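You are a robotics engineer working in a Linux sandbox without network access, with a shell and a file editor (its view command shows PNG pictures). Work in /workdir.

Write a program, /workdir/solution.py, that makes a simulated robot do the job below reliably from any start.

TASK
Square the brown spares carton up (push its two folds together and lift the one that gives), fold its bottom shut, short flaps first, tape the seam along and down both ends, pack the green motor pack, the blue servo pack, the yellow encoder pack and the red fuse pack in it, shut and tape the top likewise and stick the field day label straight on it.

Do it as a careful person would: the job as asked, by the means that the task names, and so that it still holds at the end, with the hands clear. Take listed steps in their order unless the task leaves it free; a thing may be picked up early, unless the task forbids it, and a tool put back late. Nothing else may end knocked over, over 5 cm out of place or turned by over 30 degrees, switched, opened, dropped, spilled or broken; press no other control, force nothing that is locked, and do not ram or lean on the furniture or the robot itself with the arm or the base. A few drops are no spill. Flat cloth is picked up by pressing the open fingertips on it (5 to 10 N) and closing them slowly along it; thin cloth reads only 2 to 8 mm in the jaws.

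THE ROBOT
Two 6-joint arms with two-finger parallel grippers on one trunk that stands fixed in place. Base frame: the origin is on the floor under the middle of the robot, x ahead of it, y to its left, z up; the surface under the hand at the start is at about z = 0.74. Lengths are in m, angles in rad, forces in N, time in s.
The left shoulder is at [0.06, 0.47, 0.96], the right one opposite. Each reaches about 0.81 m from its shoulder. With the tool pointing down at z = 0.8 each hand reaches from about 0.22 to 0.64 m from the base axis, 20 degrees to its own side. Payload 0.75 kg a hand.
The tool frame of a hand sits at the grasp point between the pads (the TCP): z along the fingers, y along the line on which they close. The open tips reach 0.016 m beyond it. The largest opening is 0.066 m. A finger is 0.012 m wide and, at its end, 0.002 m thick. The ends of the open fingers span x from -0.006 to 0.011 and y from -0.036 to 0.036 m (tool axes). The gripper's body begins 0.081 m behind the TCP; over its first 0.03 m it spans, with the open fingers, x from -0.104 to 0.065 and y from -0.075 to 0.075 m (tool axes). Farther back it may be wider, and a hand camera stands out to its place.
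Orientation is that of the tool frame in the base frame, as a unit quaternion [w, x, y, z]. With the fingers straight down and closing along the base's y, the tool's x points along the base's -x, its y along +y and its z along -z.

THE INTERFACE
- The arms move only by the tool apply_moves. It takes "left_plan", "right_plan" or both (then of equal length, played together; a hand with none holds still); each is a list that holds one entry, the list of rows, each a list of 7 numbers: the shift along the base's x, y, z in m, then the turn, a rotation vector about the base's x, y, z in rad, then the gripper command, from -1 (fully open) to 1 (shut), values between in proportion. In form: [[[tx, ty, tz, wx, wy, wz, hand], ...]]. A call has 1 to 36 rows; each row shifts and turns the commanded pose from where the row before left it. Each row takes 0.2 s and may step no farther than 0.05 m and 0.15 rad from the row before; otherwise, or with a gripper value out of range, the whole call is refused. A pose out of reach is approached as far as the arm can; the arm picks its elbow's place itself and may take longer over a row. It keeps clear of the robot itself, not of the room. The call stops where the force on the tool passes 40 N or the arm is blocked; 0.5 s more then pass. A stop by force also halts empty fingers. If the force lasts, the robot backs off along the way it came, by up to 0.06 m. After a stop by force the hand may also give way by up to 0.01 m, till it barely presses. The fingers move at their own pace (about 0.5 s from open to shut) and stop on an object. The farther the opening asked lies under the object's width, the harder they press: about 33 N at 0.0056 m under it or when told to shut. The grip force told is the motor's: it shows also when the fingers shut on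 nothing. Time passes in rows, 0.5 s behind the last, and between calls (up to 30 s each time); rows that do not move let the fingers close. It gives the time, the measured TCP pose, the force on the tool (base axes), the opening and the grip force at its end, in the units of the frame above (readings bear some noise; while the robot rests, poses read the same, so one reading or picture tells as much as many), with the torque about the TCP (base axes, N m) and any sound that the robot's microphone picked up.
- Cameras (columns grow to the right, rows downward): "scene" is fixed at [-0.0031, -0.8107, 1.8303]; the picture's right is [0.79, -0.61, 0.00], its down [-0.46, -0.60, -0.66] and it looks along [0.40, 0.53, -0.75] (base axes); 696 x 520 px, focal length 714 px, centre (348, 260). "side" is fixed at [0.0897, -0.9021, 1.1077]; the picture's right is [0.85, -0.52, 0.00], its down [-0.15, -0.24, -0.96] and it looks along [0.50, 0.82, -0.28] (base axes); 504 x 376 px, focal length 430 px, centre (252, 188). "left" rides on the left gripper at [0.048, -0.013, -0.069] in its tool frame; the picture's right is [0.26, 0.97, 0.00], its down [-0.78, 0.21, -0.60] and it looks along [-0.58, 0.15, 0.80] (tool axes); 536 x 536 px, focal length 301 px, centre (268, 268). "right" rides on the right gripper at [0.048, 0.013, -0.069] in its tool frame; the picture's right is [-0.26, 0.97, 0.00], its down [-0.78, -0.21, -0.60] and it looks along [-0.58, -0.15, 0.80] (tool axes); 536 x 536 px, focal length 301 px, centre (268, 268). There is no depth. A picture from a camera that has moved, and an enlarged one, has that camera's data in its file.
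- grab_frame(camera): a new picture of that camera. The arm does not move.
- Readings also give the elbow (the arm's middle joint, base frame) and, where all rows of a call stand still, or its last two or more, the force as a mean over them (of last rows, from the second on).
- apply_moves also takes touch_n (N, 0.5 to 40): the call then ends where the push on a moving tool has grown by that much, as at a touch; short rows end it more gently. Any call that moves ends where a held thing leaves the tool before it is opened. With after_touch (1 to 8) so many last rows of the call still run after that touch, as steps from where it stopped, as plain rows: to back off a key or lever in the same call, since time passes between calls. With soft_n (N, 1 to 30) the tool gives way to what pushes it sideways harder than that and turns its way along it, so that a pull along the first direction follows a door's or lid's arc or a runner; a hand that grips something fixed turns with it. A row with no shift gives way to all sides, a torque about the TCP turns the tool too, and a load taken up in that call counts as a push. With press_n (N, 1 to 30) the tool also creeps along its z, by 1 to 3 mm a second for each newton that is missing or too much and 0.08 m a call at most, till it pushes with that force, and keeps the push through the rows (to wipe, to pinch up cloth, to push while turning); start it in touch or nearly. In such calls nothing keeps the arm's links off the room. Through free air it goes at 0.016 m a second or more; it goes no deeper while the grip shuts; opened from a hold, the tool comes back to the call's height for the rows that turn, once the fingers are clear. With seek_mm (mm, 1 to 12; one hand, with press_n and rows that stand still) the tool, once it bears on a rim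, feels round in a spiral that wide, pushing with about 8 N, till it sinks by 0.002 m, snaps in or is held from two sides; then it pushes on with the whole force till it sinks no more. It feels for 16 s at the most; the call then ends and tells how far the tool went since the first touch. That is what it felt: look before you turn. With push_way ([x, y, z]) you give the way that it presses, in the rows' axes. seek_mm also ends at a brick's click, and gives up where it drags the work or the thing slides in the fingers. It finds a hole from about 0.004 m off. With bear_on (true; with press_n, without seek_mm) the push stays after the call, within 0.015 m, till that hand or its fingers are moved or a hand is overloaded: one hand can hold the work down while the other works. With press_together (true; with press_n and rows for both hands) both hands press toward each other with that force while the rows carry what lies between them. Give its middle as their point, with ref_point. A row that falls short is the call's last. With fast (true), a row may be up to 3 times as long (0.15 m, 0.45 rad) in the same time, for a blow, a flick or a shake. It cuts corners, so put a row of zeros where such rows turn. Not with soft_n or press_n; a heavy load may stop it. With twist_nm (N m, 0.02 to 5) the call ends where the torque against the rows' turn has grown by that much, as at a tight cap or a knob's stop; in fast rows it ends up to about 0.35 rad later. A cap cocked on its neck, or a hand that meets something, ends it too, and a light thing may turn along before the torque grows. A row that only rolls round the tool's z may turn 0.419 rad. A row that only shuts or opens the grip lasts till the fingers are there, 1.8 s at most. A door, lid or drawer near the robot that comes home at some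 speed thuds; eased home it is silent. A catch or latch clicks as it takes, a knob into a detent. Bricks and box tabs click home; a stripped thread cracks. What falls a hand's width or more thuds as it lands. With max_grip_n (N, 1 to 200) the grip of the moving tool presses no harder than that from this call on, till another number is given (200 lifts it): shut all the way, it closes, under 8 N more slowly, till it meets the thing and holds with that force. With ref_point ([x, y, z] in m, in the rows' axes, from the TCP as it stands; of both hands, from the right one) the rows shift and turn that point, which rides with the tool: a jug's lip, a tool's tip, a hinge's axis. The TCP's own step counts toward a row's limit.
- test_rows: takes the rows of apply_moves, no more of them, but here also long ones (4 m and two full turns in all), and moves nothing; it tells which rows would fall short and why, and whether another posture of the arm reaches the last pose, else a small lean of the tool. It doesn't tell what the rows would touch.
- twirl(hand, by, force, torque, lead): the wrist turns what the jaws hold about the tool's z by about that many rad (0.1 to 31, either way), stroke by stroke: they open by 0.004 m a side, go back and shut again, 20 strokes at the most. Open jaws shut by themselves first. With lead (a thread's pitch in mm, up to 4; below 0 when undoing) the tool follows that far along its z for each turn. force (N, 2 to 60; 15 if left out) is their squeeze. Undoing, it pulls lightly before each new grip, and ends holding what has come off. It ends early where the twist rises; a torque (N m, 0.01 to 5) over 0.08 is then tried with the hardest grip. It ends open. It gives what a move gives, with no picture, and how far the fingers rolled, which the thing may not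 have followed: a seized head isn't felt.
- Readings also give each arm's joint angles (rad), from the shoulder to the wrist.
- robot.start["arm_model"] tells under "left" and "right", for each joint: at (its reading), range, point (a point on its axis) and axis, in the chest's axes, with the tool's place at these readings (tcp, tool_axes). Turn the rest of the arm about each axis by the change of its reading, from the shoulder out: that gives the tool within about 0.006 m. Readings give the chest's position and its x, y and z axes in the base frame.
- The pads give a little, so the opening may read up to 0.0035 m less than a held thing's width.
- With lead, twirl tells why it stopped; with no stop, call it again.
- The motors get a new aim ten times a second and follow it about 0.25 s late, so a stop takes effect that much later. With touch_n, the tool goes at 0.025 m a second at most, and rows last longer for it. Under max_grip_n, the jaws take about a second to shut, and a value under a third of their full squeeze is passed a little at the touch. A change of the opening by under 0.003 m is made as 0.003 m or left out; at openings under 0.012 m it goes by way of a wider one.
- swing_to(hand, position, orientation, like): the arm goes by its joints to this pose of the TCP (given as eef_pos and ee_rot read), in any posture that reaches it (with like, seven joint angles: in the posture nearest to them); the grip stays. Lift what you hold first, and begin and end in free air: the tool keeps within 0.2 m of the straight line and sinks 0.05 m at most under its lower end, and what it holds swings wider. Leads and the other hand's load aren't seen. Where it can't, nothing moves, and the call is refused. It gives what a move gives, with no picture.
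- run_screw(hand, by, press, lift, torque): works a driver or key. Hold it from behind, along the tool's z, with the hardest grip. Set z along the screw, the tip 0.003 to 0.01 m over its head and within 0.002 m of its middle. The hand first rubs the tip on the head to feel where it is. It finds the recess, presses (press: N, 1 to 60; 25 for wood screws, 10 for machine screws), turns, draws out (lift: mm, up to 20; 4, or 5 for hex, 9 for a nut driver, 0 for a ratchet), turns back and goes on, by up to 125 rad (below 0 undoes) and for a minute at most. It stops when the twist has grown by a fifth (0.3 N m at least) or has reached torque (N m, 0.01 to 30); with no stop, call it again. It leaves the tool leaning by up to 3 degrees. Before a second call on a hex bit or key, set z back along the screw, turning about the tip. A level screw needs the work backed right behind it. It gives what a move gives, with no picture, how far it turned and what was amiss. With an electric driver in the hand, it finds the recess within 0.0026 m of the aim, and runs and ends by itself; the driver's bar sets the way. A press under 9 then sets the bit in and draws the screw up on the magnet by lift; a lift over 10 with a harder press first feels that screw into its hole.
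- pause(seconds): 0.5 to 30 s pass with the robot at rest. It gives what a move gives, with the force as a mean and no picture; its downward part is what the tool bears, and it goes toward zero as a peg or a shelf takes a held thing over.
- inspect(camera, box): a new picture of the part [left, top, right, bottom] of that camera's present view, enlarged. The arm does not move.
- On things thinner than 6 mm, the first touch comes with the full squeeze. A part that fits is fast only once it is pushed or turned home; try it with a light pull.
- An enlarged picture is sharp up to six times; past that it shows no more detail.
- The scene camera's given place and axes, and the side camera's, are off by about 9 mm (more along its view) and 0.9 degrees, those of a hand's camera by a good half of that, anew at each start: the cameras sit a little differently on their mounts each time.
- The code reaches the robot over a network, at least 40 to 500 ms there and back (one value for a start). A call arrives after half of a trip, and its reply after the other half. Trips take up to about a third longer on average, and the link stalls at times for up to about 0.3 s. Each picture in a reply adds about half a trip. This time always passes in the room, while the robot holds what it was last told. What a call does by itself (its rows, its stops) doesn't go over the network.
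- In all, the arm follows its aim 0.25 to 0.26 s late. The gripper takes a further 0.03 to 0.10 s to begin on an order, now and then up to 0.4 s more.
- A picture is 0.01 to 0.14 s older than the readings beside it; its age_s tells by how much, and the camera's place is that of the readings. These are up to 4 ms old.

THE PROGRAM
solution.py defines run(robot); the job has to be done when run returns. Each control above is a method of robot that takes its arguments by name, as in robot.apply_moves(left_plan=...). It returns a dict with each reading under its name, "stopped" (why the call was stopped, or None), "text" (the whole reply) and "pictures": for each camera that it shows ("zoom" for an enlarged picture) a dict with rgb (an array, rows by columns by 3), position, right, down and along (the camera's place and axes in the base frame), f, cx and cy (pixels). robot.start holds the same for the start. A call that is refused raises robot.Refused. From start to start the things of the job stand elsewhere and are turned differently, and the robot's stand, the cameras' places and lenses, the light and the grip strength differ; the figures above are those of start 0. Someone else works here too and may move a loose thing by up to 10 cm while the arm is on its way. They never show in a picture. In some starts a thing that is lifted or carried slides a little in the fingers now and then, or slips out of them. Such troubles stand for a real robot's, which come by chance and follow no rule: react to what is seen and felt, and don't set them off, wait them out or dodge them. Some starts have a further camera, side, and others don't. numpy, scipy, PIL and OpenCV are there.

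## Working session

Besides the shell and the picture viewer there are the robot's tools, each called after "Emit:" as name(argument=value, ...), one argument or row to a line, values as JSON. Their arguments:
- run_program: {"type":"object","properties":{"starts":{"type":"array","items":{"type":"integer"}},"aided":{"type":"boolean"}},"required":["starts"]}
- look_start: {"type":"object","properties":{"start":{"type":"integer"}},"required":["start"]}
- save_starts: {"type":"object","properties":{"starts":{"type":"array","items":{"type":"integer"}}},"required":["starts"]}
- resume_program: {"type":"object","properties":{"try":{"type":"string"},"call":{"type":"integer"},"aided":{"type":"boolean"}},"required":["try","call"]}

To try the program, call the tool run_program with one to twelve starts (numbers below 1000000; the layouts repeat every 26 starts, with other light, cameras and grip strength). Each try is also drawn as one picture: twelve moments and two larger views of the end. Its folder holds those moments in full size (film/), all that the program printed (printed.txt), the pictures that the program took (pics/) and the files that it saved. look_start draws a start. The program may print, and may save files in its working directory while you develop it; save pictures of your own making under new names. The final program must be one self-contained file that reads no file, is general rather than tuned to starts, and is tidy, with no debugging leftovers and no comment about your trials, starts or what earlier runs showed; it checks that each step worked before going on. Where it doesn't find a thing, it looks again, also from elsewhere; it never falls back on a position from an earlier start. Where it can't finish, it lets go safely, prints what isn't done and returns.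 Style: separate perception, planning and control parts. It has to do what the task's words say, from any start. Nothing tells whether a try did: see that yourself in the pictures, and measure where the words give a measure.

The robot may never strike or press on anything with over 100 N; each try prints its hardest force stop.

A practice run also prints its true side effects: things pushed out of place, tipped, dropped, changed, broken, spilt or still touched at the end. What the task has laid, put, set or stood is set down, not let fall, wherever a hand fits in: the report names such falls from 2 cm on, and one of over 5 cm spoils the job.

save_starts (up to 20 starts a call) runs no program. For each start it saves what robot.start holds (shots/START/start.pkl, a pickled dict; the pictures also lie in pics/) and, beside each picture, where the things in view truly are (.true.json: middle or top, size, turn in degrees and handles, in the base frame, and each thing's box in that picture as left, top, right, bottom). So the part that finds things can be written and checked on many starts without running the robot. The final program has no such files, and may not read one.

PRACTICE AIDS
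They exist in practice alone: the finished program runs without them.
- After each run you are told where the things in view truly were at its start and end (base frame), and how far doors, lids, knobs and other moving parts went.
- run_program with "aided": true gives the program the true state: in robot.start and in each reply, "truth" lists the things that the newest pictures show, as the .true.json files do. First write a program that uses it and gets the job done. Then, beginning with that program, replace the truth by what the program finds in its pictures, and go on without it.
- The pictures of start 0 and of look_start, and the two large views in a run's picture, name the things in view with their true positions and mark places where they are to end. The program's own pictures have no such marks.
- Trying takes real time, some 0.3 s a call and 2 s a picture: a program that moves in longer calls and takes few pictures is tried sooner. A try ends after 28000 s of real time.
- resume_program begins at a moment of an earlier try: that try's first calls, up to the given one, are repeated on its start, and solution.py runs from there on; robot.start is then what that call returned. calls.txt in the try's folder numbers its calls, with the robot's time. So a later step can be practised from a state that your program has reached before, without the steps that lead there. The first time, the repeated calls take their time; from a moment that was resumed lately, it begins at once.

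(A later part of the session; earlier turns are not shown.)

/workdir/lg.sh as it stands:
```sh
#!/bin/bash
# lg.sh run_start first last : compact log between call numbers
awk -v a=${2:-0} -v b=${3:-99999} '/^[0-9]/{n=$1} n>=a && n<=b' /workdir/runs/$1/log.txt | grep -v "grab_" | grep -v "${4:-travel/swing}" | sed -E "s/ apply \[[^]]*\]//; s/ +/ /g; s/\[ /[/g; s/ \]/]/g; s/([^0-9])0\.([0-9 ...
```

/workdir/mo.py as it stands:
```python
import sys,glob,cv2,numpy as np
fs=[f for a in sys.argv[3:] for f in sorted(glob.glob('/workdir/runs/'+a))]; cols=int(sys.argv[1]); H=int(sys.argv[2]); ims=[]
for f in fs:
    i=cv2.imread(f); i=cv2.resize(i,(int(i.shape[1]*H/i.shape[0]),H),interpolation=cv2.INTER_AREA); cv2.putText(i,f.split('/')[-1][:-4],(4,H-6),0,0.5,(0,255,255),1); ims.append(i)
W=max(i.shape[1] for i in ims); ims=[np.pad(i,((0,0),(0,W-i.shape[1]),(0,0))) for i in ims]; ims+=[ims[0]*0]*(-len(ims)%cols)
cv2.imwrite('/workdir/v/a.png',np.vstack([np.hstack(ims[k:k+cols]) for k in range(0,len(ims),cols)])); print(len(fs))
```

Emit:
run_program(
  starts=[0,1,4,6,7,10,14,15,16,18,19,21],
  aided=true,
)

```text
start 0: the simulator could not run this start; take another

start 1: the simulator could not run this start; take another

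start 4: the program ran to its end; ended at 661 s after 316 calls; force stops 0; side effects: none; picture: runs/080_start4/film.png
truly, at the start (base frame, m): brown spares carton middle [0.477, -0.269, 0.742], turned -110.0 degrees; green motor pack middle [0.358, 0.073, 0.76], turned 117.0 degrees; brown spares carton inside top [0.435, -0.254, 0.818], turned -110.0 degrees; blue servo pack middle [0.44, -0.06, 0.757], turned 81.0 degrees; yellow encoder pack middle [0.45, 0.128, 0.759], turned 82.0 degrees; red fuse pack middle [0.325, -0.104, 0.752], turned 60.0 degrees; field day label middle [0.581, -0.025, 0.815], turned -64.0 degrees; brown spares carton back bottom flap middle [0.342, -0.38, 0.751], turned to 0.0 degrees (shut 90.0, open 0.0); brown spares carton back wall middle [0.426, -0.41, 0.751], turned to 178.0 degrees (shut 90.0, open 0.0); brown spares carton right bottom flap middle [0.334, -0.415, 0.744], turned to -0.0 degrees (shut 90.0, open 0.0); brown spares carton right wall middle [0.414, -0.444, 0.744], turned to 2.0 degrees (shut 90.0, open 0.0); brown spares carton front bottom flap middle [0.393, -0.239, 0.742], turned to 0.0 degrees (shut 90.0, open 0.0); brown spares carton back top flap middle [0.509, -0.44, 0.751], turned to 0.0 degrees (shut 90.0, open 0.0); brown spares carton left bottom flap middle [0.409, -0.207, 0.748], turned to 0.0 degrees (shut 90.0, open 0.0); brown spares carton left wall middle [0.489, -0.236, 0.748], turned to 2.0 degrees (shut 90.0, open 0.0); brown spares carton right top flap middle [0.494, -0.472, 0.744], turned to -0.0 degrees (shut 90.0, open 0.0)
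truly, at the end (base frame, m): brown spares carton middle [0.333, -0.26, 0.866], turned 6.0 degrees; green motor pack middle [0.378, 0.24, 0.76], turned 145.0 degrees; brown spares carton inside top [0.324, -0.184, 0.911], turned 6.0 degrees; blue servo pack middle [0.48, 0.3, 0.757], turned -22.0 degrees; yellow encoder pack middle [0.45, 0.128, 0.759], turned 82.0 degrees; red fuse pack middle [0.36, 0.359, 0.752], turned -21.0 degrees; field day label middle [0.581, -0.025, 0.815], turned -64.0 degrees; brown spares carton front bottom flap middle [0.333, -0.26, 0.955], turned to 0.7 degrees (shut 90.0, open 0.0); brown spares carton back bottom flap middle [0.373, -0.112, 0.955], turned to 0.4 degrees (shut 90.0, open 0.0); brown spares carton left bottom flap middle [0.243, -0.198, 0.951], turned to 1.1 degrees (shut 90.0, open 0.0); brown spares carton back wall middle [0.373, -0.112, 0.866], turned to 112.2 degrees (shut 90.0, open 0.0); brown spares carton left wall middle [0.242, -0.197, 0.866], turned to 67.8 degrees (shut 90.0, open 0.0); brown spares carton right bottom flap middle [0.464, -0.175, 0.951], turned to 0.6 degrees (shut 90.0, open 0.0); brown spares carton back top flap middle [0.374, -0.113, 0.778], turned to 0.6 degrees (shut 90.0, open 0.0); brown spares carton right wall middle [0.464, -0.175, 0.866], turned to 67.8 degrees (shut 90.0, open 0.0); brown spares carton left top flap middle [0.242, -0.197, 0.782], turned to 0.1 degrees (shut 90.0, open 0.0)
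truly, parts that move: brown spares carton back bottom flap turns from 90 (shut) to 0 (open) degrees: 0 at the start, 0 to 0.7 on the way, 0.4 at the end; brown spares carton back wall turns from 90 (shut) to 0 (open) degrees: 178 at the start, 45 to 178 on the way, 112.2 at the end; brown spares carton right bottom flap turns from 90 (shut) to 0 (open) degrees: -0 at the start, -0.3 to 3 on the way, 0.6 at the end; brown spares carton right wall turns from 90 (shut) to 0 (open) degrees: 2 at the start, 2 to 135 on the way, 67.8 at the end; brown spares carton front bottom flap turns from 90 (shut) to 0 (open) degrees: 0 at the start, 0 to 0.7 on the way, 0.7 at the end; brown spares carton back top flap turns from 90 (shut) to 0 (open) degrees: 0 at the start, -0.1 to 0.7 on the way, 0.6 at the end; brown spares carton left bottom flap turns from 90 (shut) to 0 (open) degrees: 0 at the start, -0.2 to 1.4 on the way, 1.1 at the end; brown spares carton left wall turns from 90 (shut) to 0 (open) degrees: 2 at the start, 2 to 135 on the way, 67.8 at the end
Trouble in squaring the carton up: stopped in row 30 (right hand): the arm was blocked; the commanded pose is now the measured one.
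Trouble in squaring the carton up: stopped in row 30 (right hand): the arm was blocked; the commanded pose is now the measured one.
Trouble in folding its bottom shut: a short flap doesn't stay down.
Trouble in folding its bottom shut: there is no room or no reach to carry the carton.
Trouble in folding its bottom shut: there is no room or no reach to carry the carton.
Trouble in folding its bottom shut: there is no room or no reach to carry the carton.

start 6: the program ran to its end; ended at 599 s after 304 calls; force stops 1, the hardest at 42 N; side effects: none; picture: runs/080_start6/film.png
truly, at the start (base frame, m): brown spares carton middle [0.426, -0.277, 0.742], turned -113.0 degrees; green motor pack middle [0.315, -0.064, 0.76], turned -116.0 degrees; brown spares carton inside top [0.385, -0.26, 0.818], turned -113.0 degrees; blue servo pack middle [0.445, 0.026, 0.757], turned -83.0 degrees; yellow encoder pack middle [0.34, 0.073, 0.759], turned -14.0 degrees; red fuse pack middle [0.351, 0.211, 0.752], turned 48.0 degrees; field day label middle [0.564, -0.006, 0.815], turned -91.0 degrees; brown spares carton back wall middle [0.368, -0.415, 0.751], turned to 178.0 degrees (shut 90.0, open 0.0); brown spares carton back top flap middle [0.45, -0.45, 0.751], turned to 0.0 degrees (shut 90.0, open 0.0); brown spares carton front top flap middle [0.508, -0.311, 0.742], turned to 0.0 degrees (shut 90.0, open 0.0); brown spares carton left wall middle [0.439, -0.245, 0.748], turned to 2.0 degrees (shut 90.0, open 0.0); brown spares carton right wall middle [0.354, -0.448, 0.744], turned to 2.0 degrees (shut 90.0, open 0.0); brown spares carton left top flap middle [0.518, -0.278, 0.748], turned to 0.0 degrees (shut 90.0, open 0.0); brown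 spares carton right top flap middle [0.433, -0.481, 0.744], turned to -0.0 degrees (shut 90.0, open 0.0); brown spares carton back bottom flap middle [0.286, -0.381, 0.751], turned to 0.0 degrees (shut 90.0, open 0.0); label feeder middle [0.601, -0.007, 0.777], turned -91.0 degrees
truly, at the end (base frame, m): brown spares carton middle [0.29, -0.192, 0.866], turned 0.0 degrees; green motor pack middle [0.417, 0.364, 0.76], turned -18.0 degrees; brown spares carton inside top [0.289, -0.116, 0.911], turned 0.0 degrees; blue servo pack middle [0.553, 0.383, 0.757], turned -10.0 degrees; yellow encoder pack middle [0.298, 0.301, 0.759], turned 145.0 degrees; red fuse pack middle [0.398, 0.24, 0.752], turned -33.0 degrees; field day label middle [0.564, -0.006, 0.815], turned -91.0 degrees; brown spares carton front bottom flap middle [0.29, -0.193, 0.955], turned to -0.2 degrees (shut 90.0, open 0.0); brown spares carton back bottom flap middle [0.352, -0.052, 0.955], turned to -1.2 degrees (shut 90.0, open 0.0); brown spares carton left bottom flap middle [0.21, -0.123, 0.951], turned to 1.4 degrees (shut 90.0, open 0.0); brown spares carton back wall middle [0.352, -0.052, 0.866], turned to 115.2 degrees (shut 90.0, open 0.0); brown spares carton right bottom flap middle [0.432, -0.122, 0.951], turned to 1.4 degrees (shut 90.0, open 0.0); brown spares carton left wall middle [0.209, -0.122, 0.866], turned to 64.8 degrees (shut 90.0, open 0.0); brown spares carton right wall middle [0.433, -0.122, 0.866], turned to 64.8 degrees (shut 90.0, open 0.0); brown spares carton back top flap middle [0.352, -0.052, 0.778], turned to -0.2 degrees (shut 90.0, open 0.0); brown spares carton front top flap middle [0.29, -0.192, 0.778], turned to 0.3 degrees (shut 90.0, open 0.0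)
truly, parts that move: brown spares carton back wall turns from 90 (shut) to 0 (open) degrees: 178 at the start, 45 to 178 on the way, 115.2 at the end; brown spares carton back top flap turns from 90 (shut) to 0 (open) degrees: 0 at the start, -1.2 to 0.6 on the way, -0.2 at the end; brown spares carton front top flap turns from 90 (shut) to 0 (open) degrees: 0 at the start, 0 to 1.4 on the way, 0.3 at the end; brown spares carton left wall turns from 90 (shut) to 0 (open) degrees: 2 at the start, 2 to 135 on the way, 64.8 at the end; brown spares carton right wall turns from 90 (shut) to 0 (open) degrees: 2 at the start, 2 to 135 on the way, 64.8 at the end; brown spares carton left top flap turns from 90 (shut) to 0 (open) degrees: 0 at the start, 0 to 0 on the way, 0 at the end; brown spares carton right top flap turns from 90 (shut) to 0 (open) degrees: -0 at the start, -0.1 to -0 on the way, -0 at the end; brown spares carton back bottom flap turns from 90 (shut) to 0 (open) degrees: 0 at the start, -1.2 to 0 on the way, -1.2 at the end
Trouble in making room: stopped in row 4 (left hand): the held thing left the tool; the commanded pose is now the measured one.
Trouble in making room: stopped in row 7 (right hand): the force on the tool passed its limit at 42 N (the readings are from after the stop); the commanded pose is now the measured one.
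Trouble in folding its bottom shut: a short flap doesn't stay down.
Trouble in folding its bottom shut: the hands haven't got the carton between them.
Trouble in folding its bottom shut: there is no room or no reach to carry the carton.
Trouble in folding its bottom shut: there is no room or no reach to carry the carton.

start 7: the program ran to its end; ended at 498 s after 239 calls; force stops 0; side effects: none; picture: runs/080_start7/film.png
truly, at the start (base frame, m): brown spares carton middle [0.471, -0.182, 0.742], turned -105.0 degrees; green motor pack middle [0.359, -0.016, 0.76], turned -7.0 degrees; brown spares carton inside top [0.428, -0.17, 0.818], turned -105.0 degrees; blue servo pack middle [0.505, 0.034, 0.757], turned -89.0 degrees; yellow encoder pack middle [0.52, 0.161, 0.759], turned 88.0 degrees; red fuse pack middle [0.367, 0.078, 0.752], turned -173.0 degrees; field day label middle [0.611, 0.081, 0.815], turned -119.0 degrees; brown spares carton front bottom flap middle [0.385, -0.159, 0.742], turned to 0.0 degrees (shut 90.0, open 0.0); brown spares carton left bottom flap middle [0.398, -0.126, 0.748], turned to 0.0 degrees (shut 90.0, open 0.0); brown spares carton back bottom flap middle [0.346, -0.303, 0.751], turned to 0.0 degrees (shut 90.0, open 0.0); brown spares carton left wall middle [0.48, -0.148, 0.748], turned to 2.0 degrees (shut 90.0, open 0.0); brown spares carton back wall middle [0.432, -0.327, 0.751], turned to 178.0 degrees (shut 90.0, open 0.0); brown spares carton right bottom flap middle [0.341, -0.338, 0.744], turned to -0.0 degrees (shut 90.0, open 0.0); brown spares carton right wall middle [0.422, -0.361, 0.744], turned to 2.0 degrees (shut 90.0, open 0.0); brown spares carton left top flap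 middle [0.562, -0.17, 0.748], turned to 0.0 degrees (shut 90.0, open 0.0); brown spares carton front top flap middle [0.557, -0.205, 0.742], turned to 0.0 degrees (shut 90.0, open 0.0)
truly, at the end (base frame, m): brown spares carton middle [0.32, -0.264, 0.866], turned 3.0 degrees; green motor pack middle [0.363, 0.258, 0.76], turned -35.0 degrees; brown spares carton inside top [0.316, -0.187, 0.911], turned 3.0 degrees; blue servo pack middle [0.342, 0.398, 0.757], turned -17.0 degrees; yellow encoder pack middle [0.462, 0.318, 0.759], turned 69.0 degrees; red fuse pack middle [0.321, 0.155, 0.752], turned -96.0 degrees; field day label middle [0.611, 0.081, 0.815], turned -119.0 degrees; brown spares carton front bottom flap middle [0.32, -0.264, 0.955], turned to 0.3 degrees (shut 90.0, open 0.0); brown spares carton left bottom flap middle [0.233, -0.196, 0.951], turned to 1.1 degrees (shut 90.0, open 0.0); brown spares carton back bottom flap middle [0.368, -0.119, 0.955], turned to 0.3 degrees (shut 90.0, open 0.0); brown spares carton left wall middle [0.232, -0.196, 0.866], turned to 68.6 degrees (shut 90.0, open 0.0); brown spares carton right bottom flap middle [0.454, -0.187, 0.951], turned to 1.3 degrees (shut 90.0, open 0.0); brown spares carton back wall middle [0.368, -0.118, 0.866], turned to 111.4 degrees (shut 90.0, open 0.0); brown spares carton right wall middle [0.455, -0.187, 0.866], turned to 68.6 degrees (shut 90.0, open 0.0); brown spares carton left top flap middle [0.232, -0.196, 0.782], turned to -0.0 degrees (shut 90.0, open 0.0); brown spares carton front top flap middle [0.32, -0.264, 0.778], turned to 0.5 degrees (shut 90.0, open 0.0)
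truly, parts that move: brown spares carton front bottom flap turns from 90 (shut) to 0 (open) degrees: 0 at the start, -0.1 to 0.3 on the way, 0.3 at the end; brown spares carton left bottom flap turns from 90 (shut) to 0 (open) degrees: 0 at the start, 0 to 1.4 on the way, 1.1 at the end; brown spares carton back bottom flap turns from 90 (shut) to 0 (open) degrees: 0 at the start, -0.1 to 0.3 on the way, 0.3 at the end; brown spares carton left wall turns from 90 (shut) to 0 (open) degrees: 2 at the start, 2 to 135 on the way, 68.6 at the end; brown spares carton back wall turns from 90 (shut) to 0 (open) degrees: 178 at the start, 45 to 178 on the way, 111.4 at the end; brown spares carton right bottom flap turns from 90 (shut) to 0 (open) degrees: -0 at the start, -0 to 2.3 on the way, 1.3 at the end; brown spares carton right wall turns from 90 (shut) to 0 (open) degrees: 2 at the start, 2 to 135 on the way, 68.6 at the end; brown spares carton left top flap turns from 90 (shut) to 0 (open) degrees: 0 at the start, 0 to 0 on the way, -0 at the end
Trouble in folding its bottom shut: a short flap doesn't stay down.
Trouble in folding its bottom shut: there is no room or no reach to carry the carton.
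Trouble in folding its bottom shut: there is no room or no reach to carry the carton.
Trouble in folding its bottom shut: there is no room or no reach to carry the carton.
Trouble in folding its bottom shut: there is no room or no reach to carry the carton.
FAILED at 4 239

start 10: the simulator could not run this start; take another

start 14: the simulator could not run this start; take another

start 15: the program ran to its end; ended at 414 s after 223 calls; force stops 0; side effects: none; picture: runs/080_start15/film.png
truly, at the start (base frame, m): green motor pack middle [0.463, 0.279, 0.76], turned 97.0 degrees; brown spares carton inside top [0.451, -0.144, 0.818], turned -90.0 degrees; blue servo pack middle [0.451, 0.054, 0.757], turned -174.0 degrees; yellow encoder pack middle [0.348, 0.034, 0.759], turned -38.0 degrees; red fuse pack middle [0.338, 0.136, 0.752], turned -7.0 degrees; field day label middle [0.597, 0.104, 0.815], turned -89.0 degrees; brown spares carton front bottom flap middle [0.407, -0.144, 0.742], turned to 0.0 degrees (shut 90.0, open 0.0); brown spares carton back bottom flap middle [0.406, -0.294, 0.751], turned to 0.0 degrees (shut 90.0, open 0.0); brown spares carton left bottom flap middle [0.411, -0.109, 0.748], turned to 0.0 degrees (shut 90.0, open 0.0); brown spares carton right bottom flap middle [0.41, -0.329, 0.744], turned to -0.0 degrees (shut 90.0, open 0.0); brown spares carton back wall middle [0.495, -0.295, 0.751], turned to 178.0 degrees (shut 90.0, open 0.0); brown spares carton left wall middle [0.496, -0.11, 0.748], turned to 2.0 degrees (shut 90.0, open 0.0); brown spares carton right wall middle [0.495, -0.33, 0.744], turned to 2.0 degrees (shut 90.0, open 0.0); brown spares carton left top flap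 middle [0.58, -0.11, 0.748], turned to 0.0 degrees (shut 90.0, open 0.0); brown spares carton front top flap middle [0.584, -0.145, 0.742], turned to 0.0 degrees (shut 90.0, open 0.0); brown spares carton back top flap middle [0.584, -0.295, 0.751], turned to 0.0 degrees (shut 90.0, open 0.0)
truly, at the end (base frame, m): brown spares carton middle [0.304, -0.256, 0.866], turned -6.0 degrees; green motor pack middle [0.471, 0.34, 0.76], turned -151.0 degrees; brown spares carton inside top [0.311, -0.18, 0.911], turned -6.0 degrees; blue servo pack middle [0.551, 0.442, 0.757], turned 176.0 degrees; yellow encoder pack middle [0.351, 0.34, 0.759], turned -23.0 degrees; red fuse pack middle [0.434, 0.424, 0.752], turned 173.0 degrees; field day label middle [0.597, 0.104, 0.815], turned -89.0 degrees; brown spares carton front bottom flap middle [0.304, -0.256, 0.955], turned to 0.1 degrees (shut 90.0, open 0.0); brown spares carton back bottom flap middle [0.373, -0.12, 0.955], turned to 0.6 degrees (shut 90.0, open 0.0); brown spares carton left bottom flap middle [0.228, -0.176, 0.951], turned to 1.1 degrees (shut 90.0, open 0.0); brown spares carton back wall middle [0.373, -0.119, 0.866], turned to 111.5 degrees (shut 90.0, open 0.0); brown spares carton right bottom flap middle [0.448, -0.2, 0.951], turned to 1.3 degrees (shut 90.0, open 0.0); brown spares carton left wall middle [0.227, -0.176, 0.866], turned to 68.5 degrees (shut 90.0, open 0.0); brown spares carton right wall middle [0.449, -0.2, 0.866], turned to 68.5 degrees (shut 90.0, open 0.0); brown spares carton back top flap middle [0.373, -0.119, 0.778], turned to -0.4 degrees (shut 90.0, open 0.0); brown spares carton left top flap middle [0.227, -0.176, 0.782], turned to -0.0 degrees (shut 90.0,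 open 0.0)
truly, parts that move: brown spares carton front bottom flap turns from 90 (shut) to 0 (open) degrees: 0 at the start, 0 to 0.1 on the way, 0.1 at the end; brown spares carton back bottom flap turns from 90 (shut) to 0 (open) degrees: 0 at the start, -1 to 0.6 on the way, 0.6 at the end; brown spares carton left bottom flap turns from 90 (shut) to 0 (open) degrees: 0 at the start, 0 to 3.6 on the way, 1.1 at the end; brown spares carton right bottom flap turns from 90 (shut) to 0 (open) degrees: -0 at the start, -0 to 4.2 on the way, 1.3 at the end; brown spares carton back wall turns from 90 (shut) to 0 (open) degrees: 178 at the start, 45 to 178 on the way, 111.5 at the end; brown spares carton left wall turns from 90 (shut) to 0 (open) degrees: 2 at the start, 2 to 135 on the way, 68.5 at the end; brown spares carton right wall turns from 90 (shut) to 0 (open) degrees: 2 at the start, 2 to 135 on the way, 68.5 at the end; brown spares carton left top flap turns from 90 (shut) to 0 (open) degrees: 0 at the start, 0 to 0 on the way, -0 at the end
Trouble in folding its bottom shut: a short flap doesn't stay down.
Trouble in folding its bottom shut: there is no room or no reach to carry the carton.
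Trouble in folding its bottom shut: there is no room or no reach to carry the carton.
Trouble in folding its bottom shut: there is no room or no reach to carry the carton.
Trouble in folding its bottom shut: there is no room or no reach to carry the carton.
FAILED at 4 223

start 16: the program did not end by itself; ended at 52 s after 48 calls; force stops 0; side effects: none; picture: runs/080_start16/film.png
truly, at the start (base frame, m): brown spares carton middle [0.532, -0.171, 0.742], turned -94.0 degrees; green motor pack middle [0.437, 0.044, 0.76], turned -178.0 degrees; brown spares carton inside top [0.488, -0.169, 0.818], turned -94.0 degrees; blue servo pack middle [0.433, 0.135, 0.757], turned -76.0 degrees; yellow encoder pack middle [0.513, 0.156, 0.759], turned -107.0 degrees; red fuse pack middle [0.508, 0.248, 0.752], turned -109.0 degrees; field day label middle [0.602, 0.095, 0.815], turned -94.0 degrees; brown spares carton left bottom flap middle [0.449, -0.131, 0.748], turned to 0.0 degrees (shut 90.0, open 0.0); brown spares carton front bottom flap middle [0.443, -0.166, 0.742], turned to 0.0 degrees (shut 90.0, open 0.0); brown spares carton back bottom flap middle [0.434, -0.316, 0.751], turned to 0.0 degrees (shut 90.0, open 0.0); brown spares carton left wall middle [0.534, -0.136, 0.748], turned to 2.0 degrees (shut 90.0, open 0.0); brown spares carton right bottom flap middle [0.436, -0.351, 0.744], turned to -0.0 degrees (shut 90.0, open 0.0); brown spares carton back wall middle [0.523, -0.321, 0.751], turned to 178.0 degrees (shut 90.0, open 0.0); brown spares carton right wall middle [0.521, -0.356, 0.744], turned to 2.0 degrees (shut 90.0, open 0.0); brown spares carton left top flap middle [0.619, -0.142, 0.748], turned to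 0.0 degrees (shut 90.0, open 0.0); brown spares carton front top flap middle [0.621, -0.177, 0.742], turned to 0.0 degrees (shut 90.0, open 0.0)
truly, at the end (base frame, m): brown spares carton middle [0.532, -0.171, 0.742], turned -94.0 degrees; green motor pack middle [0.437, 0.044, 0.76], turned -178.0 degrees; brown spares carton inside top [0.488, -0.169, 0.818], turned -94.0 degrees; blue servo pack middle [0.433, 0.135, 0.757], turned -76.0 degrees; yellow encoder pack middle [0.513, 0.156, 0.759], turned -107.0 degrees; red fuse pack middle [0.508, 0.248, 0.752], turned -109.0 degrees; field day label middle [0.602, 0.095, 0.815], turned -94.0 degrees; brown spares carton back bottom flap middle [0.434, -0.316, 0.751], turned to 0.0 degrees (shut 90.0, open 0.0); brown spares carton right bottom flap middle [0.436, -0.351, 0.744], turned to -0.0 degrees (shut 90.0, open 0.0); brown spares carton back wall middle [0.523, -0.321, 0.751], turned to 178.0 degrees (shut 90.0, open 0.0); brown spares carton right wall middle [0.521, -0.356, 0.744], turned to 2.0 degrees (shut 90.0, open 0.0); brown spares carton front bottom flap middle [0.443, -0.166, 0.742], turned to 0.0 degrees (shut 90.0, open 0.0); brown spares carton left bottom flap middle [0.449, -0.131, 0.748], turned to 0.0 degrees (shut 90.0, open 0.0); brown spares carton back top flap middle [0.611, -0.327, 0.751], turned to 0.0 degrees (shut 90.0, open 0.0); brown spares carton right top flap middle [0.605, -0.361, 0.744], turned to -0.0 degrees (shut 90.0, open 0.0); red tape gun middle [0.539, -0.533, 0.769], turned -4.0 degrees
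truly, parts that move: brown spares carton left bottom flap turns from 90 (shut) to 0 (open) degrees: 0 at the start, 0 to 0 on the way, 0 at the end; brown spares carton front bottom flap turns from 90 (shut) to 0 (open) degrees: 0 at the start, 0 to 0 on the way, 0 at the end; brown spares carton back bottom flap turns from 90 (shut) to 0 (open) degrees: 0 at the start, 0 to 0 on the way, 0 at the end; brown spares carton left wall turns from 90 (shut) to 0 (open) degrees: 2 at the start, 2 to 2 on the way, 2 at the end; brown spares carton right bottom flap turns from 90 (shut) to 0 (open) degrees: -0 at the start, -0 to -0 on the way, -0 at the end; brown spares carton back wall turns from 90 (shut) to 0 (open) degrees: 178 at the start, 178 to 178 on the way, 178 at the end; brown spares carton right wall turns from 90 (shut) to 0 (open) degrees: 2 at the start, 2 to 2 on the way, 2 at the end; brown spares carton left top flap turns from 90 (shut) to 0 (open) degrees: 0 at the start, 0 to 0 on the way, 0 at the end

start 18: the program did not end by itself; ended at 57 s after 48 calls; force stops 0; side effects: none; picture: runs/080_start18/film.png
truly, at the start (base frame, m): brown spares carton middle [0.379, -0.094, 0.742], turned -84.0 degrees; green motor pack middle [0.364, 0.105, 0.76], turned 169.0 degrees; brown spares carton inside top [0.334, -0.099, 0.818], turned -84.0 degrees; blue servo pack middle [0.509, 0.184, 0.757], turned -130.0 degrees; yellow encoder pack middle [0.51, 0.274, 0.759], turned -127.0 degrees; red fuse pack middle [0.364, 0.221, 0.752], turned 95.0 degrees; field day label middle [0.625, 0.146, 0.815], turned -60.0 degrees; brown spares carton left bottom flap middle [0.291, -0.068, 0.748], turned to 0.0 degrees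 (shut 90.0, open 0.0); brown spares carton front bottom flap middle [0.29, -0.103, 0.742], turned to 0.0 degrees (shut 90.0, open 0.0); brown spares carton left wall middle [0.375, -0.059, 0.748], turned to 2.0 degrees (shut 90.0, open 0.0); brown spares carton back bottom flap middle [0.306, -0.252, 0.751], turned to 0.0 degrees (shut 90.0, open 0.0); brown spares carton back wall middle [0.394, -0.243, 0.751], turned to 178.0 degrees (shut 90.0, open 0.0); brown spares carton left top flap middle [0.46, -0.051, 0.748], turned to 0.0 degrees (shut 90.0, open 0.0); brown spares carton front top flap middle [0.467, -0.085, 0.742], turned to 0.0 degrees (shut 90.0, open 0.0); brown spares carton right bottom flap middle [0.313, -0.287, 0.744], turned to -0.0 degrees (shut 90.0, open 0.0); brown spares carton right wall middle [0.397, -0.278, 0.744], turned to 2.0 degrees (shut 90.0, open 0.0)
truly, at the end (base frame, m): green motor pack middle [0.364, 0.105, 0.76], turned 169.0 degrees; brown spares carton inside top [0.334, -0.099, 0.818], turned -84.0 degrees; blue servo pack middle [0.509, 0.184, 0.757], turned -130.0 degrees; yellow encoder pack middle [0.51, 0.274, 0.759], turned -127.0 degrees; red fuse pack middle [0.364, 0.221, 0.752], turned 95.0 degrees; field day label middle [0.625, 0.146, 0.815], turned -60.0 degrees; brown spares carton right wall middle [0.397, -0.278, 0.744], turned to 2.0 degrees (shut 90.0, open 0.0); brown spares carton right bottom flap middle [0.313, -0.287, 0.744], turned to -0.0 degrees (shut 90.0, open 0.0); brown spares carton back wall middle [0.394, -0.243, 0.751], turned to 178.0 degrees (shut 90.0, open 0.0); brown spares carton back bottom flap middle [0.306, -0.252, 0.751], turned to 0.0 degrees (shut 90.0, open 0.0);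 brown spares carton right top flap middle [0.482, -0.27, 0.744], turned to -0.0 degrees (shut 90.0, open 0.0); brown spares carton back top flap middle [0.482, -0.234, 0.751], turned to 0.0 degrees (shut 90.0, open 0.0); red tape gun middle [0.509, -0.467, 0.769], turned 23.0 degrees; parcel tape roll middle [0.58, 0.38, 0.764], turned 90.0 degrees; brown spares carton front bottom flap middle [0.29, -0.103, 0.742], turned to 0.0 degrees (shut 90.0, open 0.0); brown spares carton left wall middle [0.375, -0.059, 0.748], turned to 2.0 degrees (shut 90.0, open 0.0)
truly, parts that move: brown spares carton left bottom flap turns from 90 (shut) to 0 (open) degrees: 0 at the start, 0 to 0 on the way, 0 at the end; brown spares carton front bottom flap turns from 90 (shut) to 0 (open) degrees: 0 at the start, 0 to 0 on the way, 0 at the end; brown spares carton left wall turns from 90 (shut) to 0 (open) degrees: 2 at the start, 2 to 2 on the way, 2 at the end; brown spares carton back bottom flap turns from 90 (shut) to 0 (open) degrees: 0 at the start, 0 to 0 on the way, 0 at the end; brown spares carton back wall turns from 90 (shut) to 0 (open) degrees: 178 at the start, 178 to 178 on the way, 178 at the end; brown spares carton left top flap turns from 90 (shut) to 0 (open) degrees: 0 at the start, 0 to 0 on the way, 0 at the end; brown spares carton front top flap turns from 90 (shut) to 0 (open) degrees: 0 at the start, 0 to 0 on the way, 0 at the end; brown spares carton right bottom flap turns from 90 (shut) to 0 (open) degrees: -0 at the start, -0 to -0 on the way, -0 at the end

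start 19: the program did not end by itself; ended at 47 s after 48 calls; force stops 0; side effects: none; picture: runs/080_start19/film.png
truly, at the start (base frame, m): brown spares carton middle [0.462, -0.107, 0.742], turned -84.0 degrees; green motor pack middle [0.49, 0.08, 0.76], turned 39.0 degrees; brown spares carton inside top [0.418, -0.111, 0.818], turned -84.0 degrees; blue servo pack middle [0.506, 0.203, 0.757], turned -9.0 degrees; yellow encoder pack middle [0.443, 0.309, 0.759], turned -80.0 degrees; red fuse pack middle [0.397, 0.191, 0.752], turned -80.0 degrees; field day label middle [0.619, 0.088, 0.815], turned -93.0 degrees; brown spares carton left bottom flap middle [0.374, -0.08, 0.748], turned to 0.0 degrees (shut 90.0, open 0.0); brown spares carton front bottom flap middle [0.373, -0.115, 0.742], turned to 0.0 degrees (shut 90.0, open 0.0); brown spares carton back bottom flap middle [0.388, -0.265, 0.751], turned to 0.0 degrees (shut 90.0, open 0.0); brown spares carton left wall middle [0.458, -0.072, 0.748], turned to 2.0 degrees (shut 90.0, open 0.0); brown spares carton right bottom flap middle [0.395, -0.299, 0.744], turned to -0.0 degrees (shut 90.0, open 0.0); brown spares carton back wall middle [0.476, -0.256, 0.751], turned to 178.0 degrees (shut 90.0, open 0.0); brown spares carton right wall middle [0.48, -0.291, 0.744], turned to 2.0 degrees (shut 90.0, open 0.0); brown spares carton left top flap middle [0.543, -0.064, 0.748], turned to 0.0 degrees (shut 90.0, open 0.0); brown spares carton front top flap middle [0.55, -0.098, 0.742], turned to 0.0 degrees (shut 90.0, open 0.0)
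truly, at the end (base frame, m): green motor pack middle [0.49, 0.08, 0.76], turned 39.0 degrees; brown spares carton inside top [0.418, -0.111, 0.818], turned -84.0 degrees; blue servo pack middle [0.506, 0.203, 0.757], turned -9.0 degrees; yellow encoder pack middle [0.443, 0.309, 0.759], turned -80.0 degrees; red fuse pack middle [0.397, 0.191, 0.752], turned -80.0 degrees; field day label middle [0.619, 0.088, 0.815], turned -93.0 degrees; brown spares carton back bottom flap middle [0.388, -0.265, 0.751], turned to 0.0 degrees (shut 90.0, open 0.0); brown spares carton right bottom flap middle [0.395, -0.299, 0.744], turned to -0.0 degrees (shut 90.0, open 0.0); brown spares carton back wall middle [0.476, -0.256, 0.751], turned to 178.0 degrees (shut 90.0, open 0.0); brown spares carton right wall middle [0.48, -0.291, 0.744], turned to 2.0 degrees (shut 90.0, open 0.0); brown spares carton right top flap middle [0.564, -0.283, 0.744], turned to -0.0 degrees (shut 90.0, open 0.0); brown spares carton back top flap middle [0.565, -0.247, 0.751], turned to 0.0 degrees (shut 90.0, open 0.0); red tape gun middle [0.544, -0.496, 0.769], turned 26.0 degrees; brown spares carton front bottom flap middle [0.373, -0.115, 0.742], turned to 0.0 degrees (shut 90.0, open 0.0); brown spares carton left bottom flap middle [0.374, -0.08, 0.748], turned to 0.0 degrees (shut 90.0, open 0.0); parcel tape roll middle [0.63, 0.33, 0.764], turned 90.0 degrees
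truly, parts that move: brown spares carton left bottom flap turns from 90 (shut) to 0 (open) degrees: 0 at the start, 0 to 0 on the way, 0 at the end; brown spares carton front bottom flap turns from 90 (shut) to 0 (open) degrees: 0 at the start, 0 to 0 on the way, 0 at the end; brown spares carton back bottom flap turns from 90 (shut) to 0 (open) degrees: 0 at the start, 0 to 0 on the way, 0 at the end; brown spares carton left wall turns from 90 (shut) to 0 (open) degrees: 2 at the start, 2 to 2 on the way, 2 at the end; brown spares carton right bottom flap turns from 90 (shut) to 0 (open) degrees: -0 at the start, -0 to -0 on the way, -0 at the end; brown spares carton back wall turns from 90 (shut) to 0 (open) degrees: 178 at the start, 178 to 178 on the way, 178 at the end; brown spares carton right wall turns from 90 (shut) to 0 (open) degrees: 2 at the start, 2 to 2 on the way, 2 at the end; brown spares carton left top flap turns from 90 (shut) to 0 (open) degrees: 0 at the start, 0 to 0 on the way, 0 at the end

start 21: the program did not end by itself; ended at 62 s after 48 calls; force stops 0; side effects: none; picture: runs/080_start21/film.png
truly, at the start (base frame, m): brown spares carton middle [0.428, -0.251, 0.742], turned -80.0 degrees; green motor pack middle [0.353, 0.039, 0.76], turned -168.0 degrees; brown spares carton inside top [0.384, -0.259, 0.818], turned -80.0 degrees; blue servo pack middle [0.427, -0.064, 0.757], turned -66.0 degrees; yellow encoder pack middle [0.493, 0.034, 0.759], turned -35.0 degrees; red fuse pack middle [0.356, 0.156, 0.752], turned 141.0 degrees; field day label middle [0.623, -0.036, 0.815], turned -61.0 degrees; brown spares carton back bottom flap middle [0.368, -0.415, 0.751], turned to 0.0 degrees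 (shut 90.0, open 0.0); brown spares carton back wall middle [0.455, -0.398, 0.751], turned to 178.0 degrees (shut 90.0, open 0.0); brown spares carton front bottom flap middle [0.341, -0.267, 0.742], turned to 0.0 degrees (shut 90.0, open 0.0); brown spares carton right bottom flap middle [0.378, -0.448, 0.744], turned to -0.0 degrees (shut 90.0, open 0.0); brown spares carton left bottom flap middle [0.338, -0.232, 0.748], turned to 0.0 degrees (shut 90.0, open 0.0); brown spares carton right wall middle [0.462, -0.433, 0.744], turned to 2.0 degrees (shut 90.0, open 0.0); brown spares carton left wall middle [0.422, -0.217, 0.748], turned to 2.0 degrees (shut 90.0, open 0.0); brown spares carton back top flap middle [0.543, -0.382, 0.751], turned to 0.0 degrees (shut 90.0, open 0.0); brown spares carton right top flap middle [0.545, -0.418, 0.744], turned to -0.0 degrees (shut 90.0, open 0.0)
truly, at the end (base frame, m): green motor pack middle [0.353, 0.039, 0.76], turned -168.0 degrees; brown spares carton inside top [0.384, -0.259, 0.818], turned -80.0 degrees; blue servo pack middle [0.427, -0.064, 0.757], turned -66.0 degrees; yellow encoder pack middle [0.493, 0.034, 0.759], turned -35.0 degrees; red fuse pack middle [0.356, 0.156, 0.752], turned 141.0 degrees; field day label middle [0.623, -0.036, 0.815], turned -61.0 degrees; brown spares carton back bottom flap middle [0.368, -0.415, 0.751], turned to 0.0 degrees (shut 90.0, open 0.0); brown spares carton front bottom flap middle [0.341, -0.267, 0.742], turned to 0.0 degrees (shut 90.0, open 0.0); brown spares carton back wall middle [0.455, -0.398, 0.751], turned to 178.0 degrees (shut 90.0, open 0.0); brown spares carton left bottom flap middle [0.338, -0.232, 0.748], turned to 0.0 degrees (shut 90.0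, open 0.0); brown spares carton right bottom flap middle [0.378, -0.448, 0.744], turned to -0.0 degrees (shut 90.0, open 0.0); brown spares carton left wall middle [0.422, -0.217, 0.748], turned to 2.0 degrees (shut 90.0, open 0.0); brown spares carton right wall middle [0.462, -0.433, 0.744], turned to 2.0 degrees (shut 90.0, open 0.0); brown spares carton back top flap middle [0.543, -0.382, 0.751], turned to 0.0 degrees (shut 90.0, open 0.0); brown spares carton front top flap middle [0.515, -0.235, 0.742], turned to 0.0 degrees (shut 90.0, open 0.0); brown spares carton left top flap middle [0.505, -0.201, 0.748], turned to 0.0 degrees (shut 90.0, open 0.0)
truly, parts that move: brown spares carton back bottom flap turns from 90 (shut) to 0 (open) degrees: 0 at the start, 0 to 0 on the way, 0 at the end; brown spares carton back wall turns from 90 (shut) to 0 (open) degrees: 178 at the start, 178 to 178 on the way, 178 at the end; brown spares carton front bottom flap turns from 90 (shut) to 0 (open) degrees: 0 at the start, 0 to 0 on the way, 0 at the end; brown spares carton right bottom flap turns from 90 (shut) to 0 (open) degrees: -0 at the start, -0 to -0 on the way, -0 at the end; brown spares carton left bottom flap turns from 90 (shut) to 0 (open) degrees: 0 at the start, 0 to 0 on the way, 0 at the end; brown spares carton right wall turns from 90 (shut) to 0 (open) degrees: 2 at the start, 2 to 2 on the way, 2 at the end; brown spares carton left wall turns from 90 (shut) to 0 (open) degrees: 2 at the start, 2 to 2 on the way, 2 at the end; brown spares carton back top flap turns from 90 (shut) to 0 (open) degrees: 0 at the start, 0 to 0 on the way, 0 at the end
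```

```bash
cd /workdir; free -m; cat /sys/fs/cgroup/memory.max 2>/dev/null; nproc; for s in 0 16 18; do ls runs/080_start$s; tail -n 3 runs/080_start$s/printed.txt; tail -n 3 runs/080_start$s/log.txt | cut -c1-200; done; grep -h "find_sleeve\|find_carton\|TROUBLE\|STEP" runs/080_start{7,15}/log.txt | cut -c1-200
```

```text
               total        used        free      shared  buff/cache   available
Mem:            3984         376        3462          13         370        3608
Swap:              0           0           0
2
log.txt
pics
printed.txt
solution.py
state_00_0.pkl
state_01_48.pkl
# find_gun  (0.550 -0.585 1.4) 0.5s 
# find_feeder  (0.583 0.074 -2.1) 0.8s 
# STEP 1 making room 48
calls.txt
film
film.png
log.txt
pics
printed.txt
solution.py
state_00_0.pkl
# find_pack green block(0.436 0.046 -177.2) h0.040 1.3s 
# find_pack blue block(0.432 0.138 -76.1) h0.034 1.0s 
# find_pack yellow block(0.514 0.159 74.8) h0.038 11.5s 
calls.txt
film
film.png
log.txt
pics
printed.txt
solution.py
state_00_0.pkl
# find_flat_carton  sleeve(0.376 -0.096 -84.3) 2 0.5s TRUE in [0.334, -0.099, 0.818] y-84.0 tNone bb=0 bt=0 bw=178 fb=0 lw=2 rb=0 rt=0 rw=2
# find_gun  (0.506 -0.465 24.4) 0.5s 
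# find_feeder  (0.620 0.146 29.7) 0.8s 
# STEP 0 finding the things 0
# STEP 1 making room 48
# find_sleeve  sleeve(0.439 -0.171 -105.8) 2 0.1s TRUE in [0.396, -0.162, 0.818] y-105.0 tNone bb=0 bw=178 fb=0 lb=0 lt=0 lw=2 rb=0 rt=0 rw=2
# find_sleeve  sleeve(0.385 -0.144 -98.6) 4 0.2s TRUE in [0.347, -0.14, 0.819] y-99.0 tNone bb=0 bw=178 fb=0 ft=0 lb=0 lt=0 lw=2 rb=0 rw=2
# STEP 2 squaring the carton up 144
# find_sleeve  sleeve(0.379 -0.142 -99.0) 6 0.2s TRUE in [0.347, -0.14, 0.819] y-99.0 tNone bb=0 bw=178 fb=0 lb=0 lt=0 lw=2 rb=0 rt=0 rw=2
# find_sleeve  sleeve(0.394 -0.143 -99.4) 90 0.1s TRUE in [0.351, -0.139, 0.818] y-100.0 tNone bb=0 bt=0 bw=88 lb=0 lt=0 lw=91 rb=0 rt=0 rw=91
# STEP 3 standing it bottom up 175
# find_carton  carton(0.386 -0.180 29.4) inv [2. 2. 0. 3.] 0.2s TRUE in [0.383, -0.179, 0.911] y-60.0 tNone bb=0 bw=91 fb=0 ft=0 lb=0 lt=0 lw=88 rb=0 rw=88
# STEP 4 folding its bottom shut 199
# find_carton  None 0.3s TRUE in [0.316, -0.187, 0.911] y3.0 tNone bb=0 bt=0 bw=111 fb=0 lb=1 lt=0 lw=68 rb=1 rw=68
# find_carton  carton(0.333 -0.184 93.3) inv [ 90. -12.   9.   1.] 0.5s TRUE in [0.316, -0.187, 0.911] y3.0 tNone bb=0 bw=111 fb=0 ft=0 lb=1 lt=0 lw=68 rb=1 rw=68
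# TROUBLE a short flap doesn't stay down
# STEP 0 finding the things 0
# STEP 1 making room 48
# find_sleeve  sleeve(0.399 -0.105 -91.1) 4 0.2s TRUE in [0.353, -0.102, 0.818] y-90.0 tNone bb=0 bw=178 fb=0 ft=0 lb=0 lt=0 lw=2 rb=0 rw=2
# STEP 2 squaring the carton up 132
# find_sleeve  sleeve(0.399 -0.105 -91.1) 4 0.3s TRUE in [0.353, -0.102, 0.818] y-90.0 tNone bb=0 bw=178 fb=0 ft=0 lb=0 lt=0 lw=2 rb=0 rw=2
# find_sleeve  sleeve(0.407 -0.109 -91.7) 93 0.2s TRUE in [0.361, -0.105, 0.818] y-91.0 tNone bb=0 bt=0 bw=88 lb=0 lt=0 lw=91 rb=0 rt=0 rw=91
# STEP 3 standing it bottom up 162
# find_carton  carton(0.390 -0.180 31.4) inv [ 4.  3. -1. -2.] 0.2s TRUE in [0.384, -0.173, 0.911] y-59.0 tNone bb=0 bw=91 fb=0 ft=0 lb=0 lt=0 lw=88 rb=0 rw=88
# STEP 4 folding its bottom shut 187
# find_carton  carton(0.316 -0.180 83.4) inv [ 90. -20.   9.  -1.] 0.5s TRUE in [0.311, -0.18, 0.911] y-6.0 tNone bb=0 bt=0 bw=111 fb=0 lb=1 lt=0 lw=68 rb=1 rw=68
# TROUBLE a short flap doesn't stay down
```

```bash
cd /workdir; python3 mo.py 4 330 "080_start7/s_*" "080_start15/s_*"
```

```text
14
```

View /workdir/v/a.png

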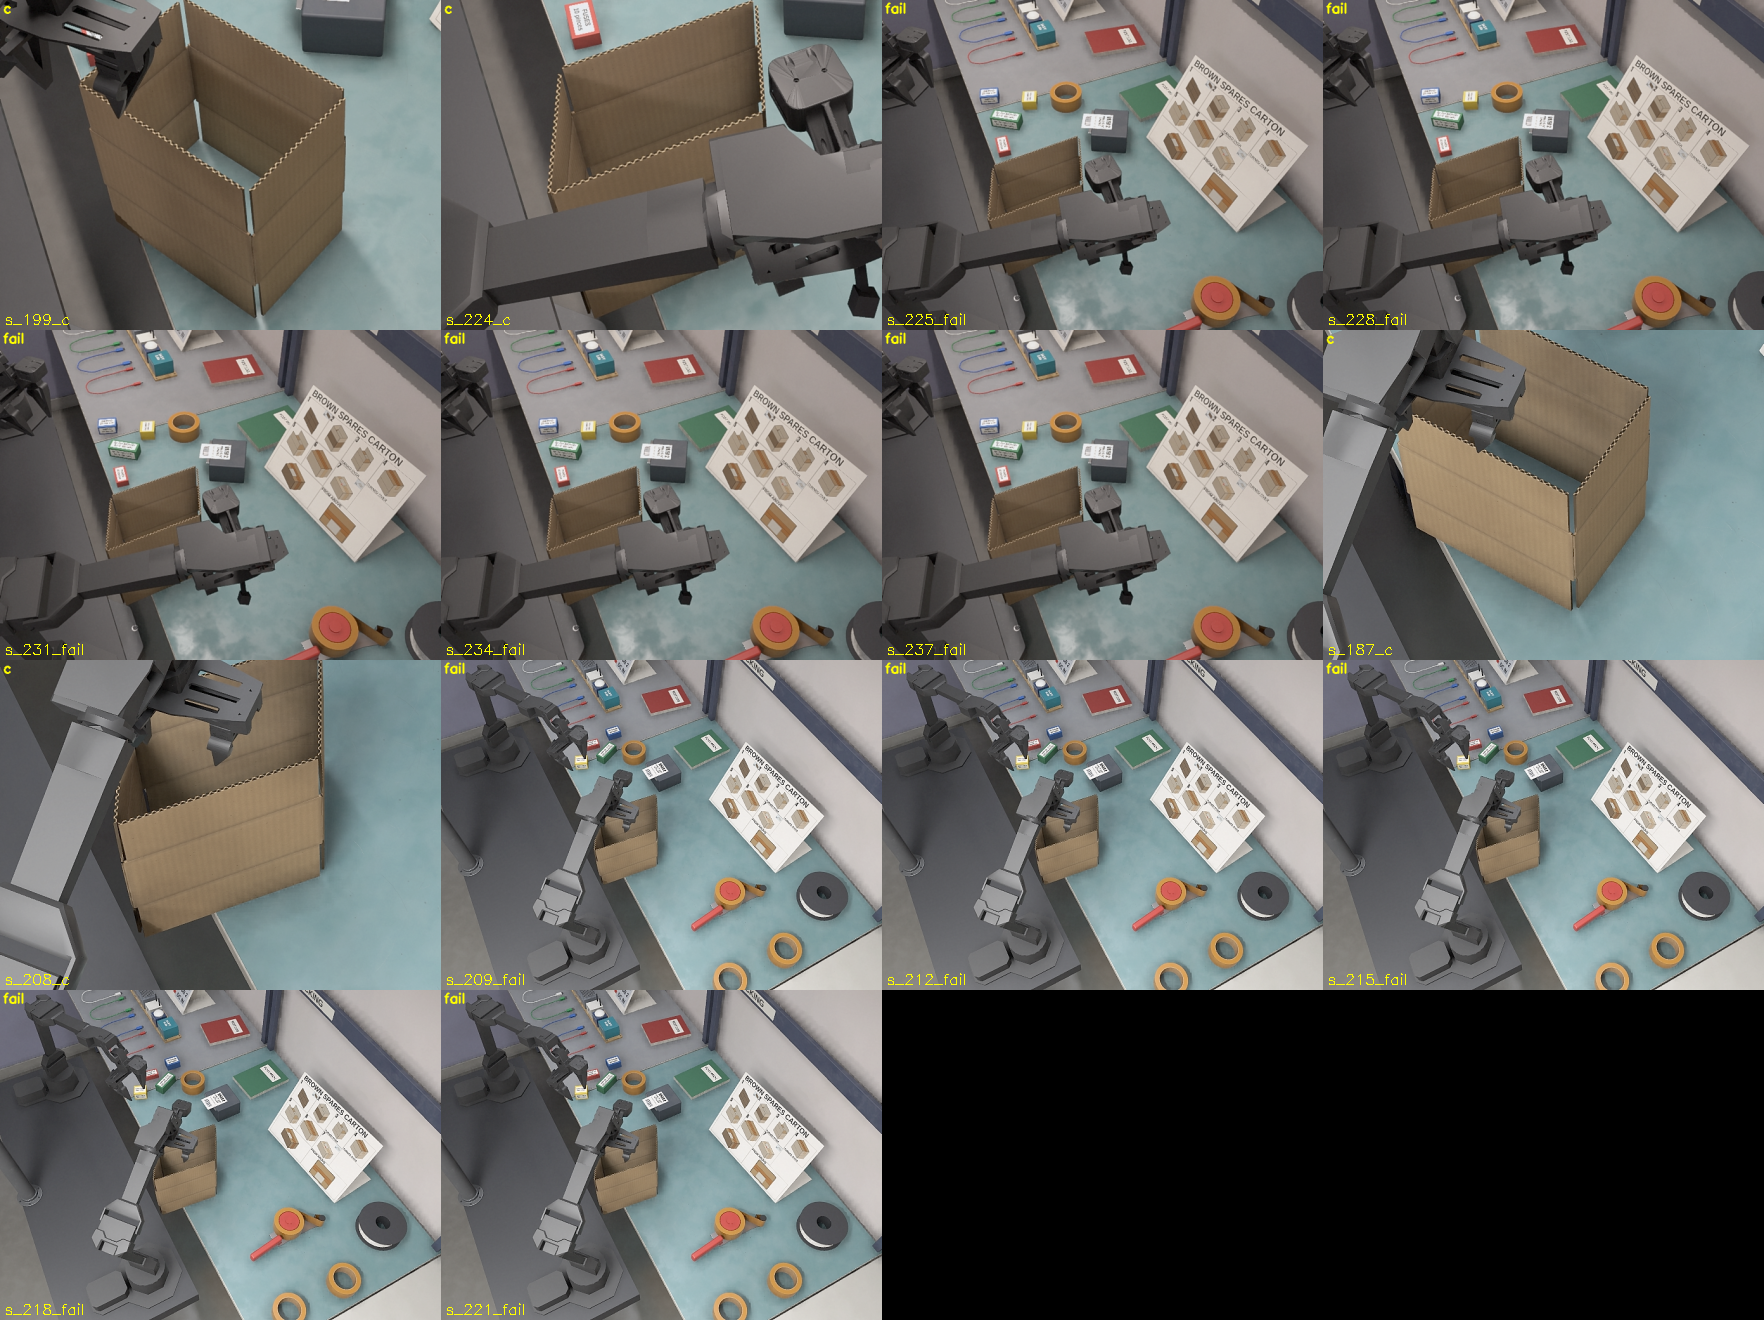

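```bash
cd /workdir; W=200 ./lg.sh 080_start15 187 215 "travel/swing\|travel/set_jaws\|inspe\|grab_"; W=200 ./lg.sh 080_start7 199 225 "travel/swing\|travel/set_jaws\|inspe\|grab_"
```

```text
# STEP 4 folding its bottom shut 187
195 362s g/bend/reach |l p[.315 -.057 .98] e[-1 1 1] f[0 0 1] g20 |r p[.464 -.303 .981] e[0 -2 2] f[1 0 1] g20
196 363s bend/reach/settle |l p[.315 -.059 .978] e[0 -1 0] f[-3 5 -1] g20 |r p[.463 -.299 .978] e[-1 2 -1] f[-1 0 1] g20
197 364s bend/reach/settle |r p[.465 -.302 .977] e[1 -1 -2] f[-1 0 -1] g20
198 372s fold/g/bend |l p[.344 -.108 .932] e[-2 0 -6] f[-3 6 8] g20 |r p[.441 -.267 .965] e[-4 2 -5] f[3 -2 0] g20
199 376s fold/g/bend |l p[.337 -.102 .932] e[-4 -4 34] f[-5 9 23] g20 |r p[.447 -.279 .892] e[8 -19 -6] f[5 1 -1] g20
200 pause {'seconds': 10} 387s g/bend/pause |l p[.332 -.095 .889] e[-9 4 -9] f[-1 1 1] g20 |r p[.447 -.28 .894] e[7 -20 -5] f[3 1 -1] g20
201 390s fold/g/bend |l p[.341 -.101 1.042] e[-1 0 0] f[-4 6 -2] g20 |r p[.436 -.256 1.041] e[-2 2 -2] f[0 1 -2] g20
# find_carton carton(.316 -.180 83.4) inv [90. -20. 9. -1.] .5s TRUE in [.311, -.18, .911] y-6.0 tNone bb=0 bt=0 bw=111 fb=0 lb=1 lt=0 lw=68 rb=1 rw=68
# TROUBLE a short flap doesn't stay down
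210 swing {'hand': 'left'} 402s withdraw/take_over/jump |l p[.273 .05 1.099] e[-1 2 0] f[0 0 0] g66
211 swing {'hand': 'right'} 403s withdraw/take_over/jump |r p[.256 -.297 1.175] e[-2 0 0] f[0 -1 -2] g66
213 swing {'hand': 'left'} 404s withdraw/take_over/jump |l p[.273 .05 1.099] e[0 0 1] f[-1 1 -1] g66
214 swing {'hand': 'right'} 405s withdraw/take_over/jump |r p[.256 -.297 1.175] e[0 0 0] f[0 0 0] g66
# STEP 4 folding its bottom shut 199
207 435s g/bend/reach |l p[.317 -.056 .981] e[1 0 2] f[0 0 2] g20 |r p[.456 -.306 .979] e[1 -2 0] f[1 0 2] g20
208 437s bend/reach/settle |l p[.314 -.056 .976] e[-2 1 -2] f[-1 2 0] g20 |r p[.454 -.302 .979] e[-2 2 0] f[-5 0 -2] g20
209 438s bend/reach/settle |l p[.316 -.056 .978] e[0 0 -1] f[-2 4 0] g20 |r p[.457 -.305 .977] e[1 -2 -2] f[7 1 0] g20
210 446s fold/g/bend |l p[.343 -.103 .92] e[-1 4 -19] f[-3 6 -1] g20 |r p[.433 -.267 .969] e[-4 4 -1] f[2 -1 2] g20
211 450s fold/g/bend |l p[.334 -.09 .889] e[-5 8 -10] f[-2 5 -1] g20 |r p[.441 -.28 .899] e[9 -18 0] f[3 1 6] g20
212 pause {'seconds': 10} 461s g/bend/pause |l p[.334 -.089 .887] e[-5 8 -11] f[-1 2 2] g20 |r p[.441 -.281 .899] e[9 -19 1] f[2 1 4] g20
213 465s fold/g/bend |l p[.34 -.1 1.044] e[0 0 2] f[-4 8 -2] g20 |r p[.431 -.262 1.043] e[1 -2 0] f[0 0 -2] g20
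# find_carton None .3s TRUE in [.316, -.187, .911] y3.0 tNone bb=0 bt=0 bw=111 fb=0 lb=1 lt=0 lw=68 rb=1 rw=68
# find_carton carton(.333 -.184 93.3) inv [90. -12. 9. 1.] .5s TRUE in [.316, -.187, .911] y3.0 tNone bb=0 bw=111 fb=0 ft=0 lb=1 lt=0 lw=68 rb=1 rw=68
# TROUBLE a short flap doesn't stay down
```

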